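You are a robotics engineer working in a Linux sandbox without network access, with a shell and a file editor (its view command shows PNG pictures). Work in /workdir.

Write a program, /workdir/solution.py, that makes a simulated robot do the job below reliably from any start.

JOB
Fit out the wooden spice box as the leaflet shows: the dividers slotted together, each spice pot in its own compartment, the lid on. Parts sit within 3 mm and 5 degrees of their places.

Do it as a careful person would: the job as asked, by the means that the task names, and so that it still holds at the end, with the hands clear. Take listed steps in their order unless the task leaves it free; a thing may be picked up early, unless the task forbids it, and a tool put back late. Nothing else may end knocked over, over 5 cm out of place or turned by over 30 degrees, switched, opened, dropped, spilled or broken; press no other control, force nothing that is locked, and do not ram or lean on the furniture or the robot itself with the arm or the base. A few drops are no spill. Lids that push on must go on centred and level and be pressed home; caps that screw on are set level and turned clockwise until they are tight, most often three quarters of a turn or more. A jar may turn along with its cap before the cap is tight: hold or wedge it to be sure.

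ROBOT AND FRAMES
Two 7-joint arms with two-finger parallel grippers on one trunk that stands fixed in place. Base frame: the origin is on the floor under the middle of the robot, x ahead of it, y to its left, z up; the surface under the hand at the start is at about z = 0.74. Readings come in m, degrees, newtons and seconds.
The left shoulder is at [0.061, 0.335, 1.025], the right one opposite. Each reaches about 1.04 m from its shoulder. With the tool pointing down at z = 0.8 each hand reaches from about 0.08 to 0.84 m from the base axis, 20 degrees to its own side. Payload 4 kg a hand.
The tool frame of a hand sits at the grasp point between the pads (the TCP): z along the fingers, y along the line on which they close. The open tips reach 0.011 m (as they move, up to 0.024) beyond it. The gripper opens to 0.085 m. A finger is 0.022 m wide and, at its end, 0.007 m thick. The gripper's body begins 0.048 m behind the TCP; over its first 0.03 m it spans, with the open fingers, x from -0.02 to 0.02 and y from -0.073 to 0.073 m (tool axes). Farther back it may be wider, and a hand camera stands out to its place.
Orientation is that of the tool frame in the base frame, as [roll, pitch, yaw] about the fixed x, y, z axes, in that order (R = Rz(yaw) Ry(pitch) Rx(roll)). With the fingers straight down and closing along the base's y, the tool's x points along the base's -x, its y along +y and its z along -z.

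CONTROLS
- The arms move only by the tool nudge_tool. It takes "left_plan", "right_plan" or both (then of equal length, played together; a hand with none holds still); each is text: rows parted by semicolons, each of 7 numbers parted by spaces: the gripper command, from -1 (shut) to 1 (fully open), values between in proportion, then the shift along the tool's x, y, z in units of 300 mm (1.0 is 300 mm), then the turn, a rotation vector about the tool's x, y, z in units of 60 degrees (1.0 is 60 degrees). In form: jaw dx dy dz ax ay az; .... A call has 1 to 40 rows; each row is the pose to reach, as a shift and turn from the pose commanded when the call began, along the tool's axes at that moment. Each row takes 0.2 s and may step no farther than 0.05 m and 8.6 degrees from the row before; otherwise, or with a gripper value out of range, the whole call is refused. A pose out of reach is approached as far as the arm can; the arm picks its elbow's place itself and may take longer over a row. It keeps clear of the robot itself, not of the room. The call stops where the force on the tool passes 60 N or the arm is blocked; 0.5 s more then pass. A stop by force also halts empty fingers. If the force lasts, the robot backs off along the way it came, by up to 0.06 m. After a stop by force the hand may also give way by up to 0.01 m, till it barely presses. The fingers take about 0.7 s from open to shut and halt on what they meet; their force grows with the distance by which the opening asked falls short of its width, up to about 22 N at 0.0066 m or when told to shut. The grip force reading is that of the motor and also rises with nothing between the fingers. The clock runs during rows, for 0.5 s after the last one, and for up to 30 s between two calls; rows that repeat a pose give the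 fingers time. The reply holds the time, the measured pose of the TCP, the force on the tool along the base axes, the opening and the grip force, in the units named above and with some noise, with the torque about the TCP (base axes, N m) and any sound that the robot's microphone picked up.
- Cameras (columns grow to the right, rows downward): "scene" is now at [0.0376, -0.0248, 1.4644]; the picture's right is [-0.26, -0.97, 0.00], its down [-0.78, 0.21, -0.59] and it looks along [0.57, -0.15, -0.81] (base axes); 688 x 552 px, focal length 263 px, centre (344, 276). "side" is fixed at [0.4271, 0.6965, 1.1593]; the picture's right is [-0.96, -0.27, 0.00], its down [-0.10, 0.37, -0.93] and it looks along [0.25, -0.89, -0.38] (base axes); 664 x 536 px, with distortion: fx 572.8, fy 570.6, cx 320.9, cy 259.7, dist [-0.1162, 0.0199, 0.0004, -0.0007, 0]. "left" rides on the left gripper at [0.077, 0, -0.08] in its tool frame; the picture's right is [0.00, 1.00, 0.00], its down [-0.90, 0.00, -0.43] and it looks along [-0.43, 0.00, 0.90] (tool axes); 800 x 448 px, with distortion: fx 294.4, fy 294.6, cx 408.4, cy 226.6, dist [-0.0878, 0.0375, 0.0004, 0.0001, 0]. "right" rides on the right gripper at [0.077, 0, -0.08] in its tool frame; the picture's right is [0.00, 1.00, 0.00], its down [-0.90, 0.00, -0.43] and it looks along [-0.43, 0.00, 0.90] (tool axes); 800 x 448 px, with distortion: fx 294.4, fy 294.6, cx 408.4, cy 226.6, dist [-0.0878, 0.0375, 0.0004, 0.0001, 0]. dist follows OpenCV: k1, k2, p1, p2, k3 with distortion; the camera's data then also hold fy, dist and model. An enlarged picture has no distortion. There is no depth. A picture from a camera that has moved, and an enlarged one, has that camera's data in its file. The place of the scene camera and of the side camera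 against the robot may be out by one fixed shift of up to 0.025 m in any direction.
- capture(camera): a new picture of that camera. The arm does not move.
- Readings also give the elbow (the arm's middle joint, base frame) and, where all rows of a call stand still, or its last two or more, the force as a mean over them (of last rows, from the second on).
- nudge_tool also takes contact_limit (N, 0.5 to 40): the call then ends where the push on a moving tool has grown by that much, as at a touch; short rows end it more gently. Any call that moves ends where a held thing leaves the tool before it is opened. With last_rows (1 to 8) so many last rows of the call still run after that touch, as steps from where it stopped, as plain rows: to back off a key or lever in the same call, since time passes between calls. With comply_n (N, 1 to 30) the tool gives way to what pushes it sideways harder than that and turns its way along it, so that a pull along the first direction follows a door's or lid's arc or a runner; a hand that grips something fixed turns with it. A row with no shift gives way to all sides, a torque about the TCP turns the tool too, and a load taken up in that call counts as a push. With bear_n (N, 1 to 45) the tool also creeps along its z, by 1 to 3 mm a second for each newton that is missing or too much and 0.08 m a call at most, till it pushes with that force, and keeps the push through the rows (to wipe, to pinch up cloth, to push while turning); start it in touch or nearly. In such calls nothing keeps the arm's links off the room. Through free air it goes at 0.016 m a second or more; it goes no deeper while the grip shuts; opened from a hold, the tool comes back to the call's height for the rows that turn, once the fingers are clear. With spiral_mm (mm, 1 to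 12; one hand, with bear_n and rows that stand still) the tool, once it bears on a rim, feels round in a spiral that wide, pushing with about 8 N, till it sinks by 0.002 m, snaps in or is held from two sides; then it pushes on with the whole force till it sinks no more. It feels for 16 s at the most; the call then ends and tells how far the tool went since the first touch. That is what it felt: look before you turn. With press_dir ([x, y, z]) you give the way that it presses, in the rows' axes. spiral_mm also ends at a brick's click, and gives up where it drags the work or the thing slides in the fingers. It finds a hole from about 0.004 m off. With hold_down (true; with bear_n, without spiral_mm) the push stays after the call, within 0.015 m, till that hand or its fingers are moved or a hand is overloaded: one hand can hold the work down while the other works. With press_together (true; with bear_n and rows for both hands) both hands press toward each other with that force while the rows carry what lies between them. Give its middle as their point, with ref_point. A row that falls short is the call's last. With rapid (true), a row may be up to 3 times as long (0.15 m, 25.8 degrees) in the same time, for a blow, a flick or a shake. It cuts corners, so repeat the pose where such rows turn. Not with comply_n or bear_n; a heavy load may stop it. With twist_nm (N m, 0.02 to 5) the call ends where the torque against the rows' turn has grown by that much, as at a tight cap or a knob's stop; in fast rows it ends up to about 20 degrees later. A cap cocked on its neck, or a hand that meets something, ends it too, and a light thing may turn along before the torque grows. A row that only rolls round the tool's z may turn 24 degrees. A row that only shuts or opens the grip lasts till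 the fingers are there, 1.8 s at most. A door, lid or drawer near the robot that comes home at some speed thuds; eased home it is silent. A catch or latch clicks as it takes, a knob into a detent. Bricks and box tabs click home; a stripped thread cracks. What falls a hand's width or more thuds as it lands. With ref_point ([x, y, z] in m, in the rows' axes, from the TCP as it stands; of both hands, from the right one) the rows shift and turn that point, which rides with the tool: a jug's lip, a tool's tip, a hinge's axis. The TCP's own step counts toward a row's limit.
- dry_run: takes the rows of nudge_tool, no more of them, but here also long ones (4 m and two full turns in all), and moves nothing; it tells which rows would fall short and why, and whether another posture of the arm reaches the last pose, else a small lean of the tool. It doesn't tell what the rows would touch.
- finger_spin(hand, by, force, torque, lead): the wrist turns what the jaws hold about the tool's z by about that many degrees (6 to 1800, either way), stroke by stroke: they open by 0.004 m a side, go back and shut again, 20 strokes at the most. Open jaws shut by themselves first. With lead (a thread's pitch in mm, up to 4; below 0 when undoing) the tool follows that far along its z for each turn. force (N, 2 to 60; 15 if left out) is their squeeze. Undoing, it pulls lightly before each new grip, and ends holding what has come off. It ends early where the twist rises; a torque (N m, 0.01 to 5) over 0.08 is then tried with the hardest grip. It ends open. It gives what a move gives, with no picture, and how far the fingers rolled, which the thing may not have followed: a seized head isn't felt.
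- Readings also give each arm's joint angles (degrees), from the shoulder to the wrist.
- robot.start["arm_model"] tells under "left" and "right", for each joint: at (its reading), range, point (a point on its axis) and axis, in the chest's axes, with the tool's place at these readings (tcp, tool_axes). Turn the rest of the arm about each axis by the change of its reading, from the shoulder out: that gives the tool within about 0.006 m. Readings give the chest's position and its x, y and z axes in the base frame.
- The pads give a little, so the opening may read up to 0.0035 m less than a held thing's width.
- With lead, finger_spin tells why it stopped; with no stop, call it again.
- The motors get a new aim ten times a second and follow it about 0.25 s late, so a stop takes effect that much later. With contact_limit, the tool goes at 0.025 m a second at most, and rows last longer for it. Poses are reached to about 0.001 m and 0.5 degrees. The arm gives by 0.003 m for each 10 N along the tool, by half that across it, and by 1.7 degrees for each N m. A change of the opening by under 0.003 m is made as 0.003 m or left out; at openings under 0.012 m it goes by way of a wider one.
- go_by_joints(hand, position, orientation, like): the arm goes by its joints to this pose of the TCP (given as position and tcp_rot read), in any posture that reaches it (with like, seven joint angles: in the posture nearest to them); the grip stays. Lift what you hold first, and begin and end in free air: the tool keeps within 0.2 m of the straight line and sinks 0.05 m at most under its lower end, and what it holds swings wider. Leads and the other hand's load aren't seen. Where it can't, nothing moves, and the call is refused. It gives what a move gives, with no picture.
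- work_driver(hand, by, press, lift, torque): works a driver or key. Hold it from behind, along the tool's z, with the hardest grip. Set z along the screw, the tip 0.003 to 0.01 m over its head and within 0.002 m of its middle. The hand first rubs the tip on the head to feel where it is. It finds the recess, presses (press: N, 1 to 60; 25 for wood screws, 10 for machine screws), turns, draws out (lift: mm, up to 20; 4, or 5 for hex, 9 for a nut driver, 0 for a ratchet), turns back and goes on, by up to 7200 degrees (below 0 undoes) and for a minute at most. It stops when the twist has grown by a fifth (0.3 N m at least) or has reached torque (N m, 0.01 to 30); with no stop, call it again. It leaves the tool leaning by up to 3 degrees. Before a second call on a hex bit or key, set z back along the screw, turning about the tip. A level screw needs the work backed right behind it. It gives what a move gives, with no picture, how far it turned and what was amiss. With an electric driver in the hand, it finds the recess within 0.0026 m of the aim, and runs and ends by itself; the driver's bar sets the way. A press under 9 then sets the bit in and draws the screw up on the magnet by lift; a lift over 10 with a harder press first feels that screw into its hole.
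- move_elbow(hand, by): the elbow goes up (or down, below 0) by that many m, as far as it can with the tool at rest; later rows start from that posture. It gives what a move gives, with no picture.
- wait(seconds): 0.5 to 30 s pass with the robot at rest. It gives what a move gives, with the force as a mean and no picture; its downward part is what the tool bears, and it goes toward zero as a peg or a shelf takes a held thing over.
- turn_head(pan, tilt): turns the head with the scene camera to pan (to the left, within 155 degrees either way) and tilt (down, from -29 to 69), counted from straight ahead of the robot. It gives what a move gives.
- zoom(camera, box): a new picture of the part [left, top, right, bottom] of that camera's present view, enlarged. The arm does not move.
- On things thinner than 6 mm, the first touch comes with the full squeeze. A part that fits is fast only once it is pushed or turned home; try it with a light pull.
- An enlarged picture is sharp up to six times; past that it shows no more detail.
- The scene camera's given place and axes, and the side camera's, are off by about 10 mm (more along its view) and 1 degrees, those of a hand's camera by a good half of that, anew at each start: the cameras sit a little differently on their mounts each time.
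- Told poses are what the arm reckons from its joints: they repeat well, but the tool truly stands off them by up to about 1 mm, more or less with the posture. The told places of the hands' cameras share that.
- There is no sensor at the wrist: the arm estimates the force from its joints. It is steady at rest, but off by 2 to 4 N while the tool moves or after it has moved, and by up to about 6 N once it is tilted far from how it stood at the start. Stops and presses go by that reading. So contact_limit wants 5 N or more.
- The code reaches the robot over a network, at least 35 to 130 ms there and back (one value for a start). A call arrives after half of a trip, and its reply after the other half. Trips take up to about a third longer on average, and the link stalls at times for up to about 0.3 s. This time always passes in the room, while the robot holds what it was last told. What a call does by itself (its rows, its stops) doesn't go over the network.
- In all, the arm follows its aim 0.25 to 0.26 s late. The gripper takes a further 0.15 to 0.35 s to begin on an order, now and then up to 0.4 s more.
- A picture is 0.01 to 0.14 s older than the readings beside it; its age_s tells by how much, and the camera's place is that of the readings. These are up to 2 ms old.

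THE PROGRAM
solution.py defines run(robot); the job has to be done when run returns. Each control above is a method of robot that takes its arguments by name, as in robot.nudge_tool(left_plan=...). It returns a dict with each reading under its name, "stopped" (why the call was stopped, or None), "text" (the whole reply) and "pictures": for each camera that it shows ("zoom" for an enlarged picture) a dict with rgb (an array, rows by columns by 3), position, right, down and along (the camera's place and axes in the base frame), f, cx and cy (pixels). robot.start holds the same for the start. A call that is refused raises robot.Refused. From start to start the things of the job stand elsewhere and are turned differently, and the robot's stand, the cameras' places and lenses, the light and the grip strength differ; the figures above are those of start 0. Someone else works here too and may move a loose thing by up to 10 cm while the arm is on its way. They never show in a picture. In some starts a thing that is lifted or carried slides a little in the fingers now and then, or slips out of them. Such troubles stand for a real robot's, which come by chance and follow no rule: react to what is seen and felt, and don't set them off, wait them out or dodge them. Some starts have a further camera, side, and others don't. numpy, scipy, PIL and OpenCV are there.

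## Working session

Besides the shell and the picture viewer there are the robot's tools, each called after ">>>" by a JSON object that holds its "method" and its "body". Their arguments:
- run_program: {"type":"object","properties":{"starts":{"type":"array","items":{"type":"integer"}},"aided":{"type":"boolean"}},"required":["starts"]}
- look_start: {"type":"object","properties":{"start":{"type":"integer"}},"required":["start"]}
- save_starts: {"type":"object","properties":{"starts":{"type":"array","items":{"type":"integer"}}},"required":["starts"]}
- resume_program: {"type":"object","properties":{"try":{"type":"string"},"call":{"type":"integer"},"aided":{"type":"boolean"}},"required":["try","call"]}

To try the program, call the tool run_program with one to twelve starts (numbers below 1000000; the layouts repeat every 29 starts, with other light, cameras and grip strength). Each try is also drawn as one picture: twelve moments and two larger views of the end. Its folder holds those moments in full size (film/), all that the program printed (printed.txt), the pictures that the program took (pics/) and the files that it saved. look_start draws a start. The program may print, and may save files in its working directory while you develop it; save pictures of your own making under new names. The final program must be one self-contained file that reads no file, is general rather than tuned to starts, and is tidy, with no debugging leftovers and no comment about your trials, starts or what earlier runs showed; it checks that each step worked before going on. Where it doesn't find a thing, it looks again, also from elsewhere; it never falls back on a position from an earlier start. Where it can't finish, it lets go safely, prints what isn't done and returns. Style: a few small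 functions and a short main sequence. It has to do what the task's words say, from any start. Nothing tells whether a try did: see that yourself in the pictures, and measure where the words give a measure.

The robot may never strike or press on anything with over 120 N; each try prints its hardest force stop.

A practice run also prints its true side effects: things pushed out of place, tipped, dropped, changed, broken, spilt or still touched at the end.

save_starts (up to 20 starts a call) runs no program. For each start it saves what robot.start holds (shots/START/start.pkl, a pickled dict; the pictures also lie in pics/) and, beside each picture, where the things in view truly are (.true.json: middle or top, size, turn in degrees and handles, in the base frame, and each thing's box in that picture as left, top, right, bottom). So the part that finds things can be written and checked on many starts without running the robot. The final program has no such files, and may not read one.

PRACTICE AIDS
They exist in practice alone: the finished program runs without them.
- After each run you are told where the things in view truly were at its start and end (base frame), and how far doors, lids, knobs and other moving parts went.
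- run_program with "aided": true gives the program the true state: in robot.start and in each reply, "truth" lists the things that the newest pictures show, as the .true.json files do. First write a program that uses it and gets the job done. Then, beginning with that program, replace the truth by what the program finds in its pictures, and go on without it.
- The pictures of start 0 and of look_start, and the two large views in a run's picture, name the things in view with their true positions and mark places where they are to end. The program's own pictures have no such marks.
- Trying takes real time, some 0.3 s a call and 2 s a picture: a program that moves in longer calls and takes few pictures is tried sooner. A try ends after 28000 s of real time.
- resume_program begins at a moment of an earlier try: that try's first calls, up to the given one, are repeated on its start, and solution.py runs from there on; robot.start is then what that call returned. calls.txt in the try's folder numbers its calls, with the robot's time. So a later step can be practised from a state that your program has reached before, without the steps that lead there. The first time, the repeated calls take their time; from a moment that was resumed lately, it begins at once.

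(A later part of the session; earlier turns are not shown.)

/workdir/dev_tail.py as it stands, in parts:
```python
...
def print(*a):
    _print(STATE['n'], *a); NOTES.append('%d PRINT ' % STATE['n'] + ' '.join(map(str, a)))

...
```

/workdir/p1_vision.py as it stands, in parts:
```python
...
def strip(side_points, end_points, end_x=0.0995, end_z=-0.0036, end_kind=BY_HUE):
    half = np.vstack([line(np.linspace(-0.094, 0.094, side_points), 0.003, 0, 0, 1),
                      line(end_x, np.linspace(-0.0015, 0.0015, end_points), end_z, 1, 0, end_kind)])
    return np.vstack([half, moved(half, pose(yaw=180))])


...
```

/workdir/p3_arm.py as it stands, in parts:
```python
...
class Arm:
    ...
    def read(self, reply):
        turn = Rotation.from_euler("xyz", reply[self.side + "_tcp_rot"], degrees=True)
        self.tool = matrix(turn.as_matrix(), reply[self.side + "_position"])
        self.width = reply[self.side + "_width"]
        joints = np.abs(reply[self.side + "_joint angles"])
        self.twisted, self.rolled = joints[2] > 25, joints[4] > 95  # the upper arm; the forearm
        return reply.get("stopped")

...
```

>>> {"method": "run_program", "body": {"starts": [100,101,102,103,104,105,106,107,108,109,110,111]}}

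```text
start 100: the program ran to its end; ended at 593 s after 410 calls; force stops 0; side effects: none; picture: runs/027_start100/film.png
truly, at the start (base frame, m): spice box middle [0.608, -0.033, 0.774], turned -91.0 degrees; slotted divider middle [0.43, 0.259, 0.77], turned -113.0 degrees; slotted divider middle [0.462, 0.246, 0.77], turned -113.0 degrees; slotted divider middle [0.493, 0.233, 0.77], turned -113.0 degrees; slotted divider middle [0.524, 0.22, 0.77], turned -113.0 degrees; turmeric pot middle [0.654, -0.333, 0.765], turned -85.0 degrees; chilli pot middle [0.675, -0.205, 0.765], turned 45.0 degrees; coriander pot middle [0.358, -0.135, 0.765], turned -132.0 degrees; cardamom pot middle [0.757, -0.431, 0.765], turned -166.0 degrees; salt pot middle [0.463, -0.476, 0.765], turned -40.0 degrees; mustard pot middle [0.497, -0.222, 0.765], turned 158.0 degrees; cumin pot middle [0.33, -0.281, 0.765], turned 141.0 degrees; rock salt pot middle [0.42, 0.0, 0.765], turned -102.0 degrees; mace pot middle [0.546, -0.338, 0.765], turned 23.0 degrees; glazed lid middle [0.768, 0.241, 0.758], turned -67.0 degrees; divider rest middle [0.477, 0.239, 0.752], turned -113.0 degrees
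truly, at the end (base frame, m): spice box middle [0.608, -0.033, 0.774], turned -91.0 degrees; slotted divider middle [0.609, 0.0, 0.768], turned -1.0 degrees; slotted divider middle [0.575, -0.033, 0.768], turned -91.0 degrees; slotted divider middle [0.608, -0.066, 0.768], turned -1.0 degrees; slotted divider middle [0.641, -0.034, 0.768], turned -91.0 degrees; turmeric pot middle [0.677, 0.032, 0.774], turned -67.0 degrees; chilli pot middle [0.675, -0.035, 0.774], turned 51.0 degrees; coriander pot middle [0.674, -0.1, 0.774], turned -113.0 degrees; cardamom pot middle [0.61, 0.032, 0.774], turned -133.0 degrees; salt pot middle [0.609, -0.033, 0.774], turned 13.0 degrees; mustard pot middle [0.608, -0.099, 0.774], turned 162.0 degrees; cumin pot middle [0.545, 0.035, 0.774], turned -150.0 degrees; rock salt pot middle [0.543, -0.031, 0.774], turned -108.0 degrees; mace pot middle [0.542, -0.097, 0.774], turned 43.0 degrees; glazed lid middle [0.609, -0.034, 0.82], turned -91.0 degrees; green mould lid middle [0.5, 0.44, 0.75], turned -90.0 degrees
The spice box is fitted out.

start 101: the program ran to its end; ended at 631 s after 433 calls; force stops 0; side effects: none; picture: runs/027_start101/film.png
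truly, at the start (base frame, m): spice box middle [0.662, 0.044, 0.774], turned -90.0 degrees; slotted divider middle [0.46, 0.267, 0.77], turned -57.0 degrees; slotted divider middle [0.489, 0.286, 0.77], turned -57.0 degrees; slotted divider middle [0.517, 0.304, 0.77], turned -57.0 degrees; slotted divider middle [0.545, 0.323, 0.77], turned -57.0 degrees; turmeric pot middle [0.775, -0.405, 0.765], turned 149.0 degrees; chilli pot middle [0.707, -0.257, 0.765], turned -95.0 degrees; coriander pot middle [0.4, 0.011, 0.765], turned 7.0 degrees; cardamom pot middle [0.592, -0.277, 0.765], turned -32.0 degrees; salt pot middle [0.63, -0.376, 0.765], turned -170.0 degrees; mustard pot middle [0.426, -0.166, 0.765], turned 30.0 degrees; cumin pot middle [0.439, -0.26, 0.765], turned -101.0 degrees; rock salt pot middle [0.752, -0.137, 0.765], turned -177.0 degrees; mace pot middle [0.541, -0.369, 0.765], turned -127.0 degrees; glazed lid middle [0.807, 0.339, 0.758], turned -88.0 degrees; divider rest middle [0.503, 0.295, 0.752], turned -57.0 degrees
truly, at the end (base frame, m): spice box middle [0.662, 0.044, 0.774], turned -90.0 degrees; slotted divider middle [0.662, 0.011, 0.768], turned 0.0 degrees; slotted divider middle [0.694, 0.044, 0.768], turned -90.0 degrees; slotted divider middle [0.661, 0.078, 0.768], turned 0.0 degrees; slotted divider middle [0.628, 0.044, 0.768], turned -90.0 degrees; turmeric pot middle [0.727, 0.112, 0.774], turned 179.0 degrees; chilli pot middle [0.728, 0.045, 0.774], turned -79.0 degrees; coriander pot middle [0.729, -0.02, 0.774], turned -7.0 degrees; cardamom pot middle [0.662, 0.111, 0.774], turned -17.0 degrees; salt pot middle [0.663, 0.045, 0.774], turned -145.0 degrees; mustard pot middle [0.662, -0.021, 0.774], turned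 51.0 degrees; cumin pot middle [0.596, 0.11, 0.774], turned -61.0 degrees; rock salt pot middle [0.596, 0.044, 0.774], turned -166.0 degrees; mace pot middle [0.597, -0.021, 0.774], turned -101.0 degrees; glazed lid middle [0.662, 0.044, 0.82], turned -90.0 degrees; divider rest middle [0.503, 0.295, 0.752], turned -57.0 degrees
The spice box is fitted out.

start 102: the program ran to its end; ended at 631 s after 471 calls; force stops 0; side effects: none; picture: runs/027_start102/film.png
truly, at the start (base frame, m): spice box middle [0.67, 0.023, 0.774], turned -96.0 degrees; slotted divider middle [0.478, 0.283, 0.77], turned -67.0 degrees; slotted divider middle [0.509, 0.296, 0.77], turned -67.0 degrees; slotted divider middle [0.541, 0.309, 0.77], turned -67.0 degrees; slotted divider middle [0.572, 0.322, 0.77], turned -67.0 degrees; turmeric pot middle [0.765, -0.154, 0.765], turned -122.0 degrees; chilli pot middle [0.648, -0.388, 0.765], turned 99.0 degrees; coriander pot middle [0.467, -0.138, 0.765], turned 46.0 degrees; cardamom pot middle [0.62, -0.161, 0.765], turned 149.0 degrees; salt pot middle [0.601, -0.259, 0.765], turned 40.0 degrees; mustard pot middle [0.503, -0.414, 0.765], turned 159.0 degrees; cumin pot middle [0.477, 0.033, 0.765], turned -28.0 degrees; rock salt pot middle [0.754, -0.37, 0.765], turned -142.0 degrees; mace pot middle [0.368, -0.176, 0.765], turned -92.0 degrees; glazed lid middle [0.883, 0.317, 0.758], turned 180.0 degrees; divider rest middle [0.525, 0.302, 0.752], turned -67.0 degrees
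truly, at the end (base frame, m): spice box middle [0.67, 0.023, 0.774], turned -96.0 degrees; slotted divider middle [0.667, -0.009, 0.768], turned -6.0 degrees; slotted divider middle [0.703, 0.02, 0.768], turned -96.0 degrees; slotted divider middle [0.674, 0.056, 0.768], turned -6.0 degrees; slotted divider middle [0.638, 0.027, 0.768], turned -96.0 degrees; turmeric pot middle [0.744, 0.082, 0.774], turned -114.0 degrees; chilli pot middle [0.736, 0.016, 0.774], turned 118.0 degrees; coriander pot middle [0.729, -0.049, 0.774], turned 48.0 degrees; cardamom pot middle [0.677, 0.088, 0.774], turned 158.0 degrees; salt pot middle [0.67, 0.022, 0.774], turned 54.0 degrees; mustard pot middle [0.664, -0.043, 0.774], turned -162.0 degrees; cumin pot middle [0.613, 0.097, 0.774], turned -29.0 degrees; rock salt pot middle [0.606, 0.031, 0.774], turned -113.0 degrees; mace pot middle [0.598, -0.036, 0.774], turned -58.0 degrees; glazed lid middle [0.671, 0.023, 0.82], turned 174.0 degrees; divider rest middle [0.524, 0.302, 0.752], turned -67.0 degrees
divider with its slots down: it slid in the fingers
divider with its slots down: it slid in the fingers
The spice box is fitted out.

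start 103: the program ran to its end; ended at 552 s after 398 calls; force stops 0; side effects: none; picture: runs/027_start103/film.png
truly, at the start (base frame, m): spice box middle [0.59, -0.03, 0.774], turned -90.0 degrees; slotted divider middle [0.406, 0.227, 0.77], turned -103.0 degrees; slotted divider middle [0.439, 0.22, 0.77], turned -103.0 degrees; slotted divider middle [0.472, 0.212, 0.77], turned -103.0 degrees; slotted divider middle [0.505, 0.205, 0.77], turned -103.0 degrees; turmeric pot middle [0.801, -0.391, 0.765], turned -18.0 degrees; chilli pot middle [0.31, -0.214, 0.765], turned 66.0 degrees; coriander pot middle [0.396, -0.283, 0.765], turned -100.0 degrees; cardamom pot middle [0.471, -0.47, 0.765], turned 97.0 degrees; salt pot middle [0.583, -0.283, 0.765], turned 123.0 degrees; mustard pot middle [0.502, -0.19, 0.765], turned -25.0 degrees; cumin pot middle [0.671, -0.475, 0.765], turned -3.0 degrees; rock salt pot middle [0.706, -0.188, 0.765], turned 7.0 degrees; mace pot middle [0.411, -0.02, 0.765], turned -58.0 degrees; glazed lid middle [0.771, 0.26, 0.758], turned -94.0 degrees; divider rest middle [0.455, 0.216, 0.752], turned -103.0 degrees
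truly, at the end (base frame, m): spice box middle [0.59, -0.03, 0.774], turned -90.0 degrees; slotted divider middle [0.59, 0.003, 0.768], turned 0.0 degrees; slotted divider middle [0.557, -0.03, 0.768], turned -90.0 degrees; slotted divider middle [0.59, -0.063, 0.768], turned 0.0 degrees; slotted divider middle [0.623, -0.03, 0.768], turned -90.0 degrees; turmeric pot middle [0.656, 0.036, 0.774], turned 7.0 degrees; chilli pot middle [0.656, -0.03, 0.774], turned 116.0 degrees; coriander pot middle [0.655, -0.096, 0.774], turned -55.0 degrees; cardamom pot middle [0.59, 0.035, 0.774], turned 153.0 degrees; salt pot middle [0.59, -0.029, 0.774], turned 139.0 degrees; mustard pot middle [0.59, -0.095, 0.774], turned -20.0 degrees; cumin pot middle [0.524, 0.035, 0.774], turned 43.0 degrees; rock salt pot middle [0.523, -0.029, 0.774], turned 17.0 degrees; mace pot middle [0.526, -0.095, 0.774], turned -68.0 degrees; glazed lid middle [0.59, -0.03, 0.82], turned -90.0 degrees; green mould lid middle [0.5, 0.44, 0.75], turned -90.0 degrees
The spice box is fitted out.

start 104: the program ran to its end; ended at 602 s after 437 calls; force stops 0; side effects: none; picture: runs/027_start104/film.png
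truly, at the start (base frame, m): spice box middle [0.635, -0.021, 0.774], turned -83.0 degrees; slotted divider middle [0.439, 0.305, 0.77], turned -126.0 degrees; slotted divider middle [0.466, 0.284, 0.77], turned -126.0 degrees; slotted divider middle [0.493, 0.264, 0.77], turned -126.0 degrees; slotted divider middle [0.521, 0.244, 0.77], turned -126.0 degrees; turmeric pot middle [0.628, -0.351, 0.765], turned 122.0 degrees; chilli pot middle [0.713, -0.418, 0.765], turned 177.0 degrees; coriander pot middle [0.528, -0.214, 0.765], turned 73.0 degrees; cardamom pot middle [0.728, -0.273, 0.765], turned -57.0 degrees; salt pot middle [0.51, -0.393, 0.765], turned 61.0 degrees; mustard pot middle [0.801, 0.049, 0.765], turned -92.0 degrees; cumin pot middle [0.4, -0.027, 0.765], turned 11.0 degrees; rock salt pot middle [0.611, -0.212, 0.765], turned 179.0 degrees; mace pot middle [0.371, -0.209, 0.765], turned 98.0 degrees; glazed lid middle [0.838, 0.298, 0.758], turned -104.0 degrees; divider rest middle [0.48, 0.274, 0.752], turned -126.0 degrees
truly, at the end (base frame, m): spice box middle [0.635, -0.021, 0.774], turned -83.0 degrees; slotted divider middle [0.632, 0.012, 0.768], turned 7.0 degrees; slotted divider middle [0.602, -0.025, 0.768], turned -84.0 degrees; slotted divider middle [0.639, -0.054, 0.768], turned 6.0 degrees; slotted divider middle [0.668, -0.018, 0.768], turned -83.0 degrees; turmeric pot middle [0.694, 0.051, 0.774], turned 133.0 degrees; chilli pot middle [0.702, -0.013, 0.774], turned -157.0 degrees; coriander pot middle [0.708, -0.078, 0.774], turned 74.0 degrees; cardamom pot middle [0.628, 0.044, 0.774], turned -40.0 degrees; salt pot middle [0.635, -0.02, 0.774], turned 98.0 degrees; mustard pot middle [0.643, -0.085, 0.774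], turned -100.0 degrees; cumin pot middle [0.561, 0.039, 0.774], turned 7.0 degrees; rock salt pot middle [0.57, -0.029, 0.774], turned -135.0 degrees; mace pot middle [0.577, -0.094, 0.774], turned 134.0 degrees; glazed lid middle [0.635, -0.021, 0.82], turned -83.0 degrees; divider rest middle [0.481, 0.274, 0.752], turned -127.0 degrees
turmeric: the right arm stopped: stopped in row 7 (right hand): the held thing left the tool; the commanded pose is now the measured one
rock salt: the right arm stopped: stopped in row 6 (right hand): the held thing left the tool; the commanded pose is now the measured one
rock salt: the right arm stopped: stopped in row 5 (right hand): the held thing left the tool; the commanded pose is now the measured one
The spice box is fitted out.

start 105: the program ran to its end; ended at 580 s after 410 calls; force stops 0; side effects: none; picture: runs/027_start105/film.png
truly, at the start (base frame, m): spice box middle [0.532, -0.068, 0.774], turned -96.0 degrees; slotted divider middle [0.448, 0.192, 0.77], turned -89.0 degrees; slotted divider middle [0.482, 0.192, 0.77], turned -89.0 degrees; slotted divider middle [0.516, 0.193, 0.77], turned -89.0 degrees; slotted divider middle [0.55, 0.193, 0.77], turned -89.0 degrees; turmeric pot middle [0.629, -0.405, 0.765], turned -164.0 degrees; chilli pot middle [0.751, -0.351, 0.765], turned 89.0 degrees; coriander pot middle [0.702, -0.266, 0.765], turned 45.0 degrees; cardamom pot middle [0.652, -0.502, 0.765], turned -136.0 degrees; salt pot middle [0.57, -0.263, 0.765], turned -153.0 degrees; mustard pot middle [0.706, -0.169, 0.765], turned -161.0 degrees; cumin pot middle [0.429, -0.246, 0.765], turned -140.0 degrees; rock salt pot middle [0.715, -0.01, 0.765], turned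 -122.0 degrees; mace pot middle [0.432, -0.388, 0.765], turned 74.0 degrees; glazed lid middle [0.783, 0.204, 0.758], turned -105.0 degrees; divider rest middle [0.499, 0.193, 0.752], turned -89.0 degrees
truly, at the end (base frame, m): spice box middle [0.532, -0.068, 0.774], turned -96.0 degrees; slotted divider middle [0.529, -0.101, 0.768], turned -6.0 degrees; slotted divider middle [0.565, -0.071, 0.768], turned -96.0 degrees; slotted divider middle [0.536, -0.035, 0.768], turned -6.0 degrees; slotted divider middle [0.499, -0.064, 0.768], turned -96.0 degrees; turmeric pot middle [0.605, -0.009, 0.774], turned -135.0 degrees; chilli pot middle [0.599, -0.074, 0.774], turned 103.0 degrees; coriander pot middle [0.592, -0.141, 0.774], turned 53.0 degrees; cardamom pot middle [0.54, -0.003, 0.774], turned -87.0 degrees; salt pot middle [0.533, -0.068, 0.774], turned -139.0 degrees; mustard pot middle [0.525, -0.135, 0.774], turned -153.0 degrees; cumin pot middle [0.475, 0.006, 0.774], turned -97.0 degrees; rock salt pot middle [0.466, -0.06, 0.774], turned -119.0 degrees; mace pot middle [0.46, -0.127, 0.774], turned 132.0 degrees; glazed lid middle [0.533, -0.068, 0.82], turned -96.0 degrees; green mould lid middle [0.5, 0.39, 0.75], turned -90.0 degrees
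The spice box is fitted out.

start 106: the program ran to its end; ended at 545 s after 400 calls; force stops 0; side effects: none; picture: runs/027_start106/film.png
truly, at the start (base frame, m): spice box middle [0.538, -0.07, 0.774], turned 81.0 degrees; slotted divider middle [0.524, 0.175, 0.77], turned -81.0 degrees; slotted divider middle [0.557, 0.18, 0.77], turned -81.0 degrees; slotted divider middle [0.591, 0.185, 0.77], turned -81.0 degrees; slotted divider middle [0.624, 0.19, 0.77], turned -81.0 degrees; turmeric pot middle [0.37, -0.211, 0.765], turned -175.0 degrees; chilli pot middle [0.702, -0.406, 0.765], turned -81.0 degrees; coriander pot middle [0.699, -0.493, 0.765], turned 155.0 degrees; cardamom pot middle [0.43, -0.441, 0.765], turned -157.0 degrees; salt pot middle [0.6, -0.444, 0.765], turned -100.0 degrees; mustard pot middle [0.762, -0.228, 0.765], turned 180.0 degrees; cumin pot middle [0.552, -0.334, 0.765], turned -84.0 degrees; rock salt pot middle [0.785, -0.001, 0.765], turned -76.0 degrees; mace pot middle [0.557, -0.248, 0.765], turned -64.0 degrees; glazed lid middle [0.813, 0.223, 0.758], turned 76.0 degrees; divider rest middle [0.574, 0.182, 0.752], turned -81.0 degrees
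truly, at the end (base frame, m): spice box middle [0.538, -0.07, 0.774], turned 81.0 degrees; slotted divider middle [0.533, -0.103, 0.768], turned -9.0 degrees; slotted divider middle [0.571, -0.076, 0.768], turned -99.0 degrees; slotted divider middle [0.544, -0.037, 0.768], turned -9.0 degrees; slotted divider middle [0.506, -0.065, 0.768], turned -99.0 degrees; turmeric pot middle [0.615, -0.015, 0.774], turned -135.0 degrees; chilli pot middle [0.604, -0.08, 0.774], turned -55.0 degrees; coriander pot middle [0.593, -0.146, 0.774], turned -174.0 degrees; cardamom pot middle [0.549, -0.005, 0.774], turned -91.0 degrees; salt pot middle [0.539, -0.069, 0.774], turned -70.0 degrees; mustard pot middle [0.527, -0.135, 0.774], turned -169.0 degrees; cumin pot middle [0.484, 0.005, 0.774], turned -64.0 degrees; rock salt pot middle [0.473, -0.059, 0.774], turned -65.0 degrees; mace pot middle [0.463, -0.123, 0.774], turned -53.0 degrees; glazed lid middle [0.539, -0.071, 0.82], turned 81.0 degrees; green mould lid middle [0.55, 0.39, 0.75], turned -90.0 degrees
The spice box is fitted out.

start 107: the program ran to its end; ended at 633 s after 470 calls; force stops 0; side effects: none; picture: runs/027_start107/film.png
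truly, at the start (base frame, m): spice box middle [0.589, -0.025, 0.774], turned -90.0 degrees; slotted divider middle [0.355, 0.199, 0.77], turned -85.0 degrees; slotted divider middle [0.389, 0.202, 0.77], turned -85.0 degrees; slotted divider middle [0.423, 0.204, 0.77], turned -85.0 degrees; slotted divider middle [0.457, 0.207, 0.77], turned -85.0 degrees; turmeric pot middle [0.67, -0.307, 0.765], turned -177.0 degrees; chilli pot middle [0.402, -0.26, 0.765], turned 72.0 degrees; coriander pot middle [0.514, -0.177, 0.765], turned -93.0 degrees; cardamom pot middle [0.411, -0.403, 0.765], turned -28.0 degrees; salt pot middle [0.6, -0.388, 0.765], turned 55.0 degrees; mustard pot middle [0.495, -0.261, 0.765], turned 176.0 degrees; cumin pot middle [0.686, -0.223, 0.765], turned -92.0 degrees; rock salt pot middle [0.708, -0.455, 0.765], turned 91.0 degrees; mace pot middle [0.364, 0.037, 0.765], turned 117.0 degrees; glazed lid middle [0.768, 0.252, 0.758], turned 23.0 degrees; divider rest middle [0.406, 0.203, 0.752], turned -85.0 degrees
truly, at the end (base frame, m): spice box middle [0.589, -0.025, 0.774], turned -90.0 degrees; slotted divider middle [0.59, -0.058, 0.768], turned 0.0 degrees; slotted divider middle [0.623, -0.025, 0.768], turned -90.0 degrees; slotted divider middle [0.59, 0.007, 0.768], turned 0.0 degrees; slotted divider middle [0.556, -0.026, 0.768], turned -90.0 degrees; turmeric pot middle [0.656, 0.041, 0.774], turned -162.0 degrees; chilli pot middle [0.655, -0.024, 0.774], turned 112.0 degrees; coriander pot middle [0.656, -0.09, 0.774], turned -93.0 degrees; cardamom pot middle [0.59, 0.041, 0.774], turned 37.0 degrees; salt pot middle [0.59, -0.025, 0.774], turned 80.0 degrees; mustard pot middle [0.589, -0.091, 0.774], turned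 -174.0 degrees; cumin pot middle [0.524, 0.041, 0.774], turned -72.0 degrees; rock salt pot middle [0.523, -0.026, 0.774], turned 132.0 degrees; mace pot middle [0.523, -0.09, 0.774], turned 102.0 degrees; glazed lid middle [0.59, -0.025, 0.82], turned 0.0 degrees; green mould lid middle [0.5, 0.44, 0.75], turned -90.0 degrees
divider with its slots down: it slid in the fingers
The spice box is fitted out.

start 108: the program ran to its end; ended at 616 s after 439 calls; force stops 0; side effects: none; picture: runs/027_start108/film.png
truly, at the start (base frame, m): spice box middle [0.69, -0.03, 0.774], turned -90.0 degrees; slotted divider middle [0.559, 0.23, 0.77], turned -69.0 degrees; slotted divider middle [0.591, 0.242, 0.77], turned -69.0 degrees; slotted divider middle [0.623, 0.254, 0.77], turned -69.0 degrees; slotted divider middle [0.654, 0.267, 0.77], turned -69.0 degrees; turmeric pot middle [0.7, -0.199, 0.765], turned 88.0 degrees; chilli pot middle [0.647, -0.384, 0.765], turned -98.0 degrees; coriander pot middle [0.502, -0.002, 0.765], turned 72.0 degrees; cardamom pot middle [0.508, -0.248, 0.765], turned -159.0 degrees; salt pot middle [0.785, -0.216, 0.765], turned -2.0 degrees; mustard pot middle [0.67, -0.299, 0.765], turned 37.0 degrees; cumin pot middle [0.498, -0.111, 0.765], turned 175.0 degrees; rock salt pot middle [0.781, -0.303, 0.765], turned -121.0 degrees; mace pot middle [0.737, -0.45, 0.765], turned -52.0 degrees; glazed lid middle [0.905, 0.262, 0.758], turned 69.0 degrees; divider rest middle [0.607, 0.248, 0.752], turned -69.0 degrees
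truly, at the end (base frame, m): spice box middle [0.69, -0.03, 0.774], turned -90.0 degrees; slotted divider middle [0.69, -0.063, 0.768], turned 0.0 degrees; slotted divider middle [0.723, -0.03, 0.768], turned -90.0 degrees; slotted divider middle [0.69, 0.003, 0.768], turned 0.0 degrees; slotted divider middle [0.657, -0.03, 0.768], turned -90.0 degrees; turmeric pot middle [0.756, 0.037, 0.774], turned 98.0 degrees; chilli pot middle [0.756, -0.03, 0.774], turned -78.0 degrees; coriander pot middle [0.758, -0.095, 0.774], turned 63.0 degrees; cardamom pot middle [0.69, 0.036, 0.774], turned -152.0 degrees; salt pot middle [0.691, -0.028, 0.774], turned 8.0 degrees; mustard pot middle [0.691, -0.096, 0.774], turned 47.0 degrees; cumin pot middle [0.624, 0.037, 0.774], turned 172.0 degrees; rock salt pot middle [0.625, -0.029, 0.774], turned -106.0 degrees; mace pot middle [0.624, -0.096, 0.774], turned -22.0 degrees; glazed lid middle [0.689, -0.03, 0.82], turned 90.0 degrees; green mould lid middle [0.6, 0.44, 0.75], turned -90.0 degrees
cumin: it has moved
The spice box is fitted out.

start 109: the program ran to its end; ended at 583 s after 410 calls; force stops 0; side effects: none; picture: runs/027_start109/film.png
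truly, at the start (base frame, m): spice box middle [0.678, 0.014, 0.774], turned -86.0 degrees; slotted divider middle [0.496, 0.304, 0.77], turned -107.0 degrees; slotted divider middle [0.529, 0.294, 0.77], turned -107.0 degrees; slotted divider middle [0.561, 0.284, 0.77], turned -107.0 degrees; slotted divider middle [0.594, 0.274, 0.77], turned -107.0 degrees; turmeric pot middle [0.622, -0.325, 0.765], turned 99.0 degrees; chilli pot middle [0.783, -0.262, 0.765], turned -38.0 degrees; coriander pot middle [0.592, -0.161, 0.765], turned -68.0 degrees; cardamom pot middle [0.686, -0.222, 0.765], turned -153.0 degrees; salt pot middle [0.744, -0.433, 0.765], turned 177.0 degrees; mustard pot middle [0.541, -0.297, 0.765], turned -150.0 degrees; cumin pot middle [0.461, -0.1, 0.765], turned -152.0 degrees; rock salt pot middle [0.776, -0.172, 0.765], turned -69.0 degrees; mace pot middle [0.488, 0.037, 0.765], turned -152.0 degrees; glazed lid middle [0.913, 0.31, 0.758], turned -66.0 degrees; divider rest middle [0.545, 0.289, 0.752], turned -107.0 degrees
truly, at the end (base frame, m): spice box middle [0.678, 0.014, 0.774], turned -86.0 degrees; slotted divider middle [0.676, 0.047, 0.768], turned 4.0 degrees; slotted divider middle [0.645, 0.012, 0.768], turned -86.0 degrees; slotted divider middle [0.68, -0.019, 0.768], turned 4.0 degrees; slotted divider middle [0.711, 0.016, 0.768], turned -86.0 degrees; turmeric pot middle [0.739, 0.086, 0.774], turned 113.0 degrees; chilli pot middle [0.744, 0.019, 0.774], turned -23.0 degrees; coriander pot middle [0.749, -0.046, 0.774], turned -66.0 degrees; cardamom pot middle [0.674, 0.08, 0.774], turned -139.0 degrees; salt pot middle [0.677, 0.014, 0.774], turned -154.0 degrees; mustard pot middle [0.683, -0.052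, 0.774], turned -140.0 degrees; cumin pot middle [0.607, 0.075, 0.774], turned -153.0 degrees; rock salt pot middle [0.613, 0.009, 0.774], turned -54.0 degrees; mace pot middle [0.617, -0.056, 0.774], turned -162.0 degrees; glazed lid middle [0.678, 0.014, 0.82], turned -86.0 degrees; divider rest middle [0.544, 0.289, 0.752], turned -107.0 degrees
The spice box is fitted out.

start 110: the program ran to its end; ended at 623 s after 439 calls; force stops 0; side effects: none; picture: runs/027_start110/film.png
truly, at the start (base frame, m): spice box middle [0.565, -0.087, 0.774], turned 4.0 degrees; slotted divider middle [0.561, 0.152, 0.77], turned -60.0 degrees; slotted divider middle [0.59, 0.17, 0.77], turned -60.0 degrees; slotted divider middle [0.62, 0.187, 0.77], turned -60.0 degrees; slotted divider middle [0.649, 0.204, 0.77], turned -60.0 degrees; turmeric pot middle [0.746, -0.47, 0.765], turned 73.0 degrees; chilli pot middle [0.496, -0.469, 0.765], turned -168.0 degrees; coriander pot middle [0.734, -0.164, 0.765], turned -170.0 degrees; cardamom pot middle [0.736, -0.301, 0.765], turned -69.0 degrees; salt pot middle [0.615, -0.335, 0.765], turned 28.0 degrees; mustard pot middle [0.477, -0.301, 0.765], turned -14.0 degrees; cumin pot middle [0.873, -0.469, 0.765], turned 40.0 degrees; rock salt pot middle [0.752, -0.065, 0.765], turned 145.0 degrees; mace pot middle [0.724, -0.378, 0.765], turned 86.0 degrees; glazed lid middle [0.871, 0.209, 0.758], turned -78.0 degrees; divider rest middle [0.605, 0.178, 0.752], turned -60.0 degrees
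truly, at the end (base frame, m): spice box middle [0.565, -0.087, 0.774], turned 4.0 degrees; slotted divider middle [0.567, -0.12, 0.768], turned 4.0 degrees; slotted divider middle [0.598, -0.084, 0.768], turned -86.0 degrees; slotted divider middle [0.563, -0.054, 0.768], turned 4.0 degrees; slotted divider middle [0.533, -0.089, 0.768], turned -86.0 degrees; turmeric pot middle [0.627, -0.017, 0.774], turned 106.0 degrees; chilli pot middle [0.631, -0.082, 0.774], turned -124.0 degrees; coriander pot middle [0.635, -0.147, 0.774], turned -166.0 degrees; cardamom pot middle [0.56, -0.022, 0.774], turned -50.0 degrees; salt pot middle [0.566, -0.086, 0.774], turned 47.0 degrees; mustard pot middle [0.57, -0.152, 0.774], turned 10.0 degrees; cumin pot middle [0.495, -0.026, 0.774], turned 79.0 degrees; rock salt pot middle [0.499, -0.09, 0.774], turned 148.0 degrees; mace pot middle [0.503, -0.156, 0.774], turned 105.0 degrees; glazed lid middle [0.565, -0.087, 0.82], turned -86.0 degrees; green mould lid middle [0.6, 0.39, 0.75], turned -90.0 degrees
divider with its slots down: it slid in the fingers
The spice box is fitted out.

start 111: the program ran to its end; ended at 620 s after 458 calls; force stops 0; side effects: none; picture: runs/027_start111/film.png
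truly, at the start (base frame, m): spice box middle [0.593, -0.029, 0.774], turned -84.0 degrees; slotted divider middle [0.457, 0.228, 0.77], turned -80.0 degrees; slotted divider middle [0.49, 0.234, 0.77], turned -80.0 degrees; slotted divider middle [0.524, 0.24, 0.77], turned -80.0 degrees; slotted divider middle [0.557, 0.246, 0.77], turned -80.0 degrees; turmeric pot middle [0.598, -0.227, 0.765], turned -173.0 degrees; chilli pot middle [0.741, -0.36, 0.765], turned 5.0 degrees; coriander pot middle [0.448, -0.211, 0.765], turned 42.0 degrees; cardamom pot middle [0.657, -0.455, 0.765], turned -123.0 degrees; salt pot middle [0.632, -0.353, 0.765], turned -37.0 degrees; mustard pot middle [0.368, -0.064, 0.765], turned 152.0 degrees; cumin pot middle [0.355, -0.232, 0.765], turned 18.0 degrees; rock salt pot middle [0.499, -0.331, 0.765], turned -119.0 degrees; mace pot middle [0.705, -0.201, 0.765], turned -158.0 degrees; glazed lid middle [0.759, 0.25, 0.758], turned 173.0 degrees; divider rest middle [0.507, 0.237, 0.752], turned -80.0 degrees
truly, at the end (base frame, m): spice box middle [0.593, -0.029, 0.774], turned -84.0 degrees; slotted divider middle [0.597, -0.061, 0.768], turned 6.0 degrees; slotted divider middle [0.626, -0.024, 0.768], turned -84.0 degrees; slotted divider middle [0.589, 0.004, 0.768], turned 6.0 degrees; slotted divider middle [0.56, -0.031, 0.768], turned -84.0 degrees; turmeric pot middle [0.652, 0.045, 0.774], turned -163.0 degrees; chilli pot middle [0.659, -0.021, 0.774], turned 26.0 degrees; coriander pot middle [0.666, -0.087, 0.774], turned 63.0 degrees; cardamom pot middle [0.587, 0.036, 0.774], turned -81.0 degrees; salt pot middle [0.595, -0.028, 0.774], turned -15.0 degrees; mustard pot middle [0.601, -0.094, 0.774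], turned 158.0 degrees; cumin pot middle [0.521, 0.031, 0.774], turned 74.0 degrees; rock salt pot middle [0.528, -0.035, 0.774], turned -94.0 degrees; mace pot middle [0.535, -0.101, 0.774], turned -148.0 degrees; glazed lid middle [0.593, -0.028, 0.82], turned -174.0 degrees; green mould lid middle [0.5, 0.44, 0.75], turned -90.0 degrees
turmeric: it has moved
mace: it does not go home
The spice box is fitted out.
```

```bash
cd /workdir && ls runs/027_start100 && cat summ.py | head -40; cat t_end2.py | head -40
```

```text
calls.txt
film
film.png
pics
printed.txt
solution.py
import json,pickle,glob
for s in range(29):
    th={}
    T=[]
    for f in glob.glob(f'shots/{s}/pics/*.true.json'):
        for t in json.load(open(f))['things']:
            k=(t['name'],tuple(t['centre']))
            th[k]=t
    st=pickle.load(open(f'shots/{s}/start.pkl','rb'))
    print('---',s,st['left_position'],st['right_position'],st['head pan, tilt'],st['chest position'],len(th))
    o=''
    for k,t in sorted(th.items()):
        if 'pot' in t['name']:
            o+=f" {t['name'][:-4]}({t['centre'][0]:.2f},{t['centre'][1]:.2f})"
        else: print('   ',t['name'],t['centre'],t['size'],t['yaw'],t['tilt'],t['foot_top_z'])
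    print('   ',o, set(tuple(t['size']) for t in th.values() if 'pot' in t['name']))
from dv import *
for s in (0,11,21,26,14):
    L=load('012_start%d'%s); ms=[(e,m) for e in L.values() for m in e.get('measures',[]) if m['shape']=='STRIP']
    for e,m in ms:
        if 'inspect' in e['tag'] and len(m['views'])>1 and m['out'] is not None: insp=m
        if 'pick/check_hold' in e['tag']:
            P=at_height(insp['out'],.789); o=''
            for n in insp['views'][1:]+m['views'][1:]:
                v=view(L[n]); eye=carry(inv(P),v.camera[:3,3])
                for sg in (1,-1):
                    ol=moved(line(sg*.0985,np.linspace(-.0015,.0015,25),0,sg,0,1),P)
                    try: pts,pl,gap,w=edges(v,ol,.003)
                    except Exception: continue
                    if len(w)<10: continue
                    off=np.median(gap/(pl@ol[0,3:6]))
                    o+=' | b%.0f %s %5.2f'%(np.degrees(np.arctan2(.0985-sg*eye[0],eye[2])),'far' if sg*P[:2,0]@e['tool'][:2,2]>0 else 'near',off*1000-1)
            print(s,e['n'],'lean %.0f'%np.degrees(np.arccos(-e['tool'][2,2])),o)
```

View /workdir/runs/027_start104/film.png

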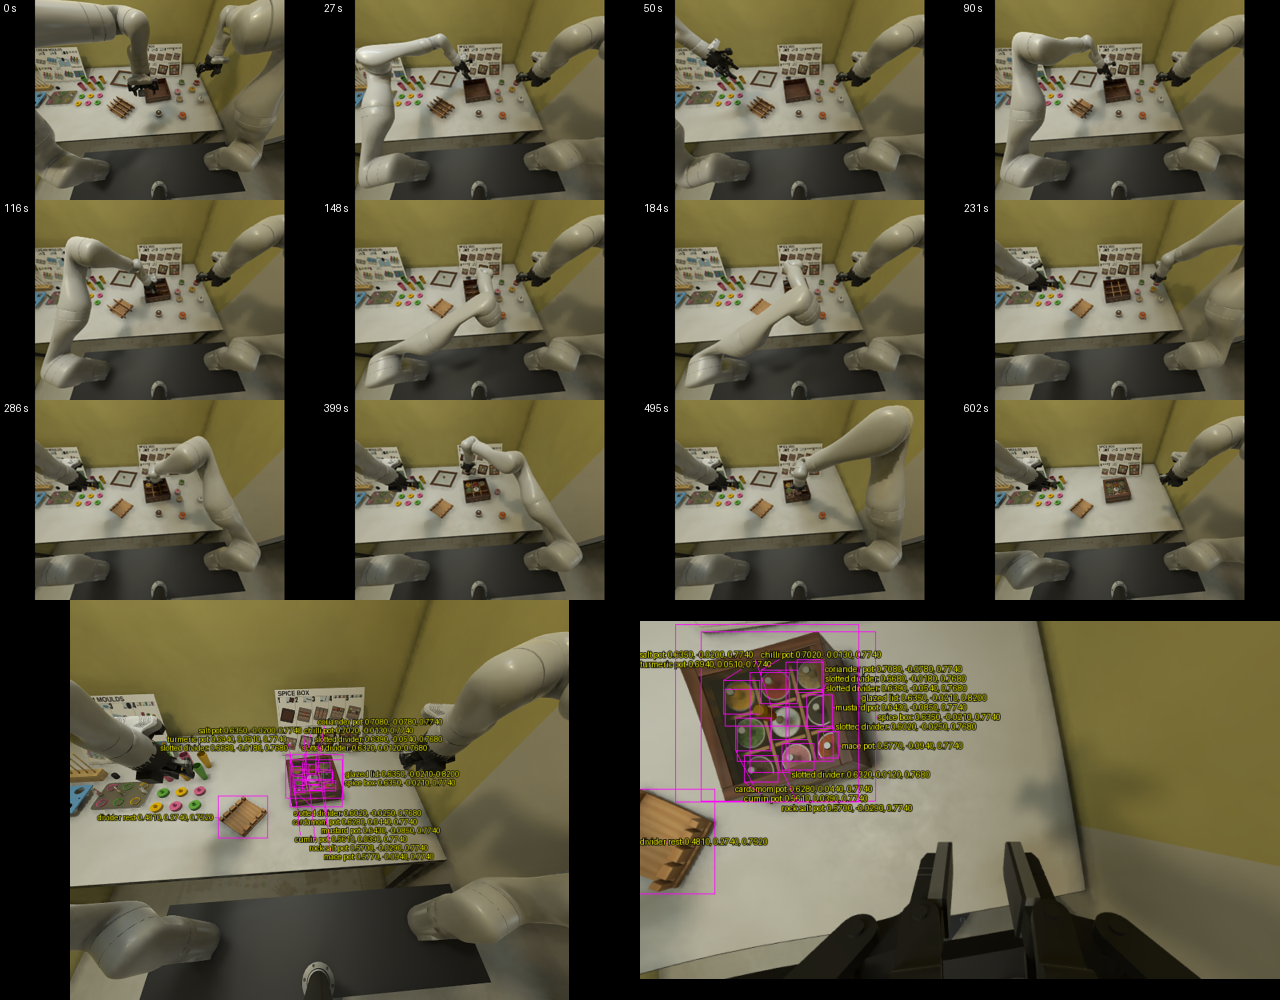

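```bash
cd /workdir && cat > chk.py <<'EOF'
import numpy as np,sys
def check(txt):
    for l in txt.strip().splitlines():
        v=l.split(); s=v[0]; v=np.array(v[1:],float); b=v[:2]/1000; yaw=(v[2]+45)%90-45; P=v[3:].reshape(-1,2)/1000
        D,pots,lid=P[:4],P[4:13],P[13]
        G=np.array([[.066*(1-k//3),.066*(1-k%3)] for k in range(9)]); GD=np.array([[.033,0],[-.033,0],[0,.033],[0,-.033]])
        best=None
        R=lambda a:np.array([[np.cos(a),-np.sin(a)],[np.sin(a),np.cos(a)]])
        r=R(np.radians(yaw))
        e=np.linalg.norm(pots-b-G@r.T,axis=1)*1000
        d=np.linalg.norm((D-b)[:,None]-GD@r.T,axis=2).min(1)*1000
        print(s,'pots max %.1f'%e.max(),'div max %.1f'%d.max(),'lid %.1f'%(np.linalg.norm(lid-b)*1000),np.round(e,1))
check(sys.stdin.read())
EOF
python3 chk.py <<'EOF'
100 608 -33 -91 609 0 575 -33 608 -66 641 -34 677 32 675 -35 674 -100 610 32 609 -33 608 -99 545 35 543 -31 542 -97 609 -34
101 662 44 -90 662 11 694 44 661 78 628 44 727 112 728 45 729 -20 662 111 663 45 662 -21 596 110 596 44 597 -21 662 44
102 670 23 -96 667 -9 703 20 674 56 638 27 744 82 736 16 729 -49 677 88 670 22 664 -43 613 97 606 31 598 -36 671 23
103 590 -30 -90 590 3 557 -30 590 -63 623 -30 656 36 656 -30 655 -96 590 35 590 -29 590 -95 524 35 523 -29 526 -95 590 -30
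104 635 -21 -83 632 12 602 -25 639 -54 668 -18 694 51 702 -13 708 -78 628 44 635 -20 643 -85 561 39 570 -29 577 -94 635 -21
105 532 -68 -96 529 -101 565 -71 536 -35 499 -64 605 -9 599 -74 592 -141 540 -3 533 -68 525 -135 475 6 466 -60 460 -127 533 -68
106 538 -70 81 533 -103 571 -76 544 -37 506 -65 615 -15 604 -80 593 -146 549 -5 539 -69 527 -135 484 5 473 -59 463 -123 539 -71
107 589 -25 -90 590 -58 623 -25 590 7 556 -26 656 41 655 -24 656 -90 590 41 590 -25 589 -91 524 41 523 -26 523 -90 590 -25
108 690 -30 -90 690 -63 723 -30 690 3 657 -30 756 37 756 -30 758 -95 690 36 691 -28 691 -96 624 37 625 -29 624 -96 689 -30
109 678 14 -86 676 47 645 12 680 -19 711 16 739 86 744 19 749 -46 674 80 677 14 683 -52 607 75 613 9 617 -56 678 14
110 565 -87 4 567 -120 598 -84 563 -54 533 -89 627 -17 631 -82 635 -147 560 -22 566 -86 570 -152 495 -26 499 -90 503 -156 565 -87
111 593 -29 -84 597 -61 626 -24 589 4 560 -31 652 45 659 -21 666 -87 587 36 595 -28 601 -94 521 31 528 -35 535 -101 593 -28
EOF
```

```text
100 pots max 2.0 div max 0.6 lid 1.4 [1.9 1.3 1.2 1.3 1.  1.2 2.  1.3 1.4]
101 pots max 2.2 div max 1.4 lid 0.0 [2.2 1.  2.2 1.  1.4 1.  0.  0.  1.4]
102 pots max 2.3 div max 1.0 lid 1.0 [1.5 0.4 0.6 0.6 1.  1.  2.3 2.  0.6]
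103 pots max 2.2 div max 0.0 lid 0.0 [0.  0.  1.  1.  1.  1.  1.  1.4 2.2]
104 pots max 2.6 div max 1.1 lid 0.0 [2.2 1.5 0.7 1.2 1.  1.5 2.6 0.5 0.8]
105 pots max 2.3 div max 0.6 lid 1.0 [0.5 1.6 1.3 1.3 1.  1.4 2.3 1.2 0.6]
106 pots max 1.9 div max 0.9 lid 1.4 [1.5 0.9 0.5 0.7 1.4 0.7 1.  0.7 1.9]
107 pots max 1.4 div max 1.4 lid 1.0 [1.  1.  1.4 1.  1.  0.  1.  1.  1. ]
108 pots max 2.2 div max 0.0 lid 1.0 [1.  0.  2.2 0.  2.2 1.  1.  1.4 0. ]
109 pots max 1.6 div max 0.3 lid 0.0 [1.6 0.4 1.4 0.6 1.  0.4 0.6 0.9 0.5]
110 pots max 1.6 div max 1.0 lid 0.0 [0.9 0.4 1.3 0.9 1.4 0.9 0.5 1.6 1.6]
111 pots max 2.2 div max 1.6 lid 1.0 [1.5 1.2 0.9 1.1 2.2 1.3 1.4 1.1 0.9]
```

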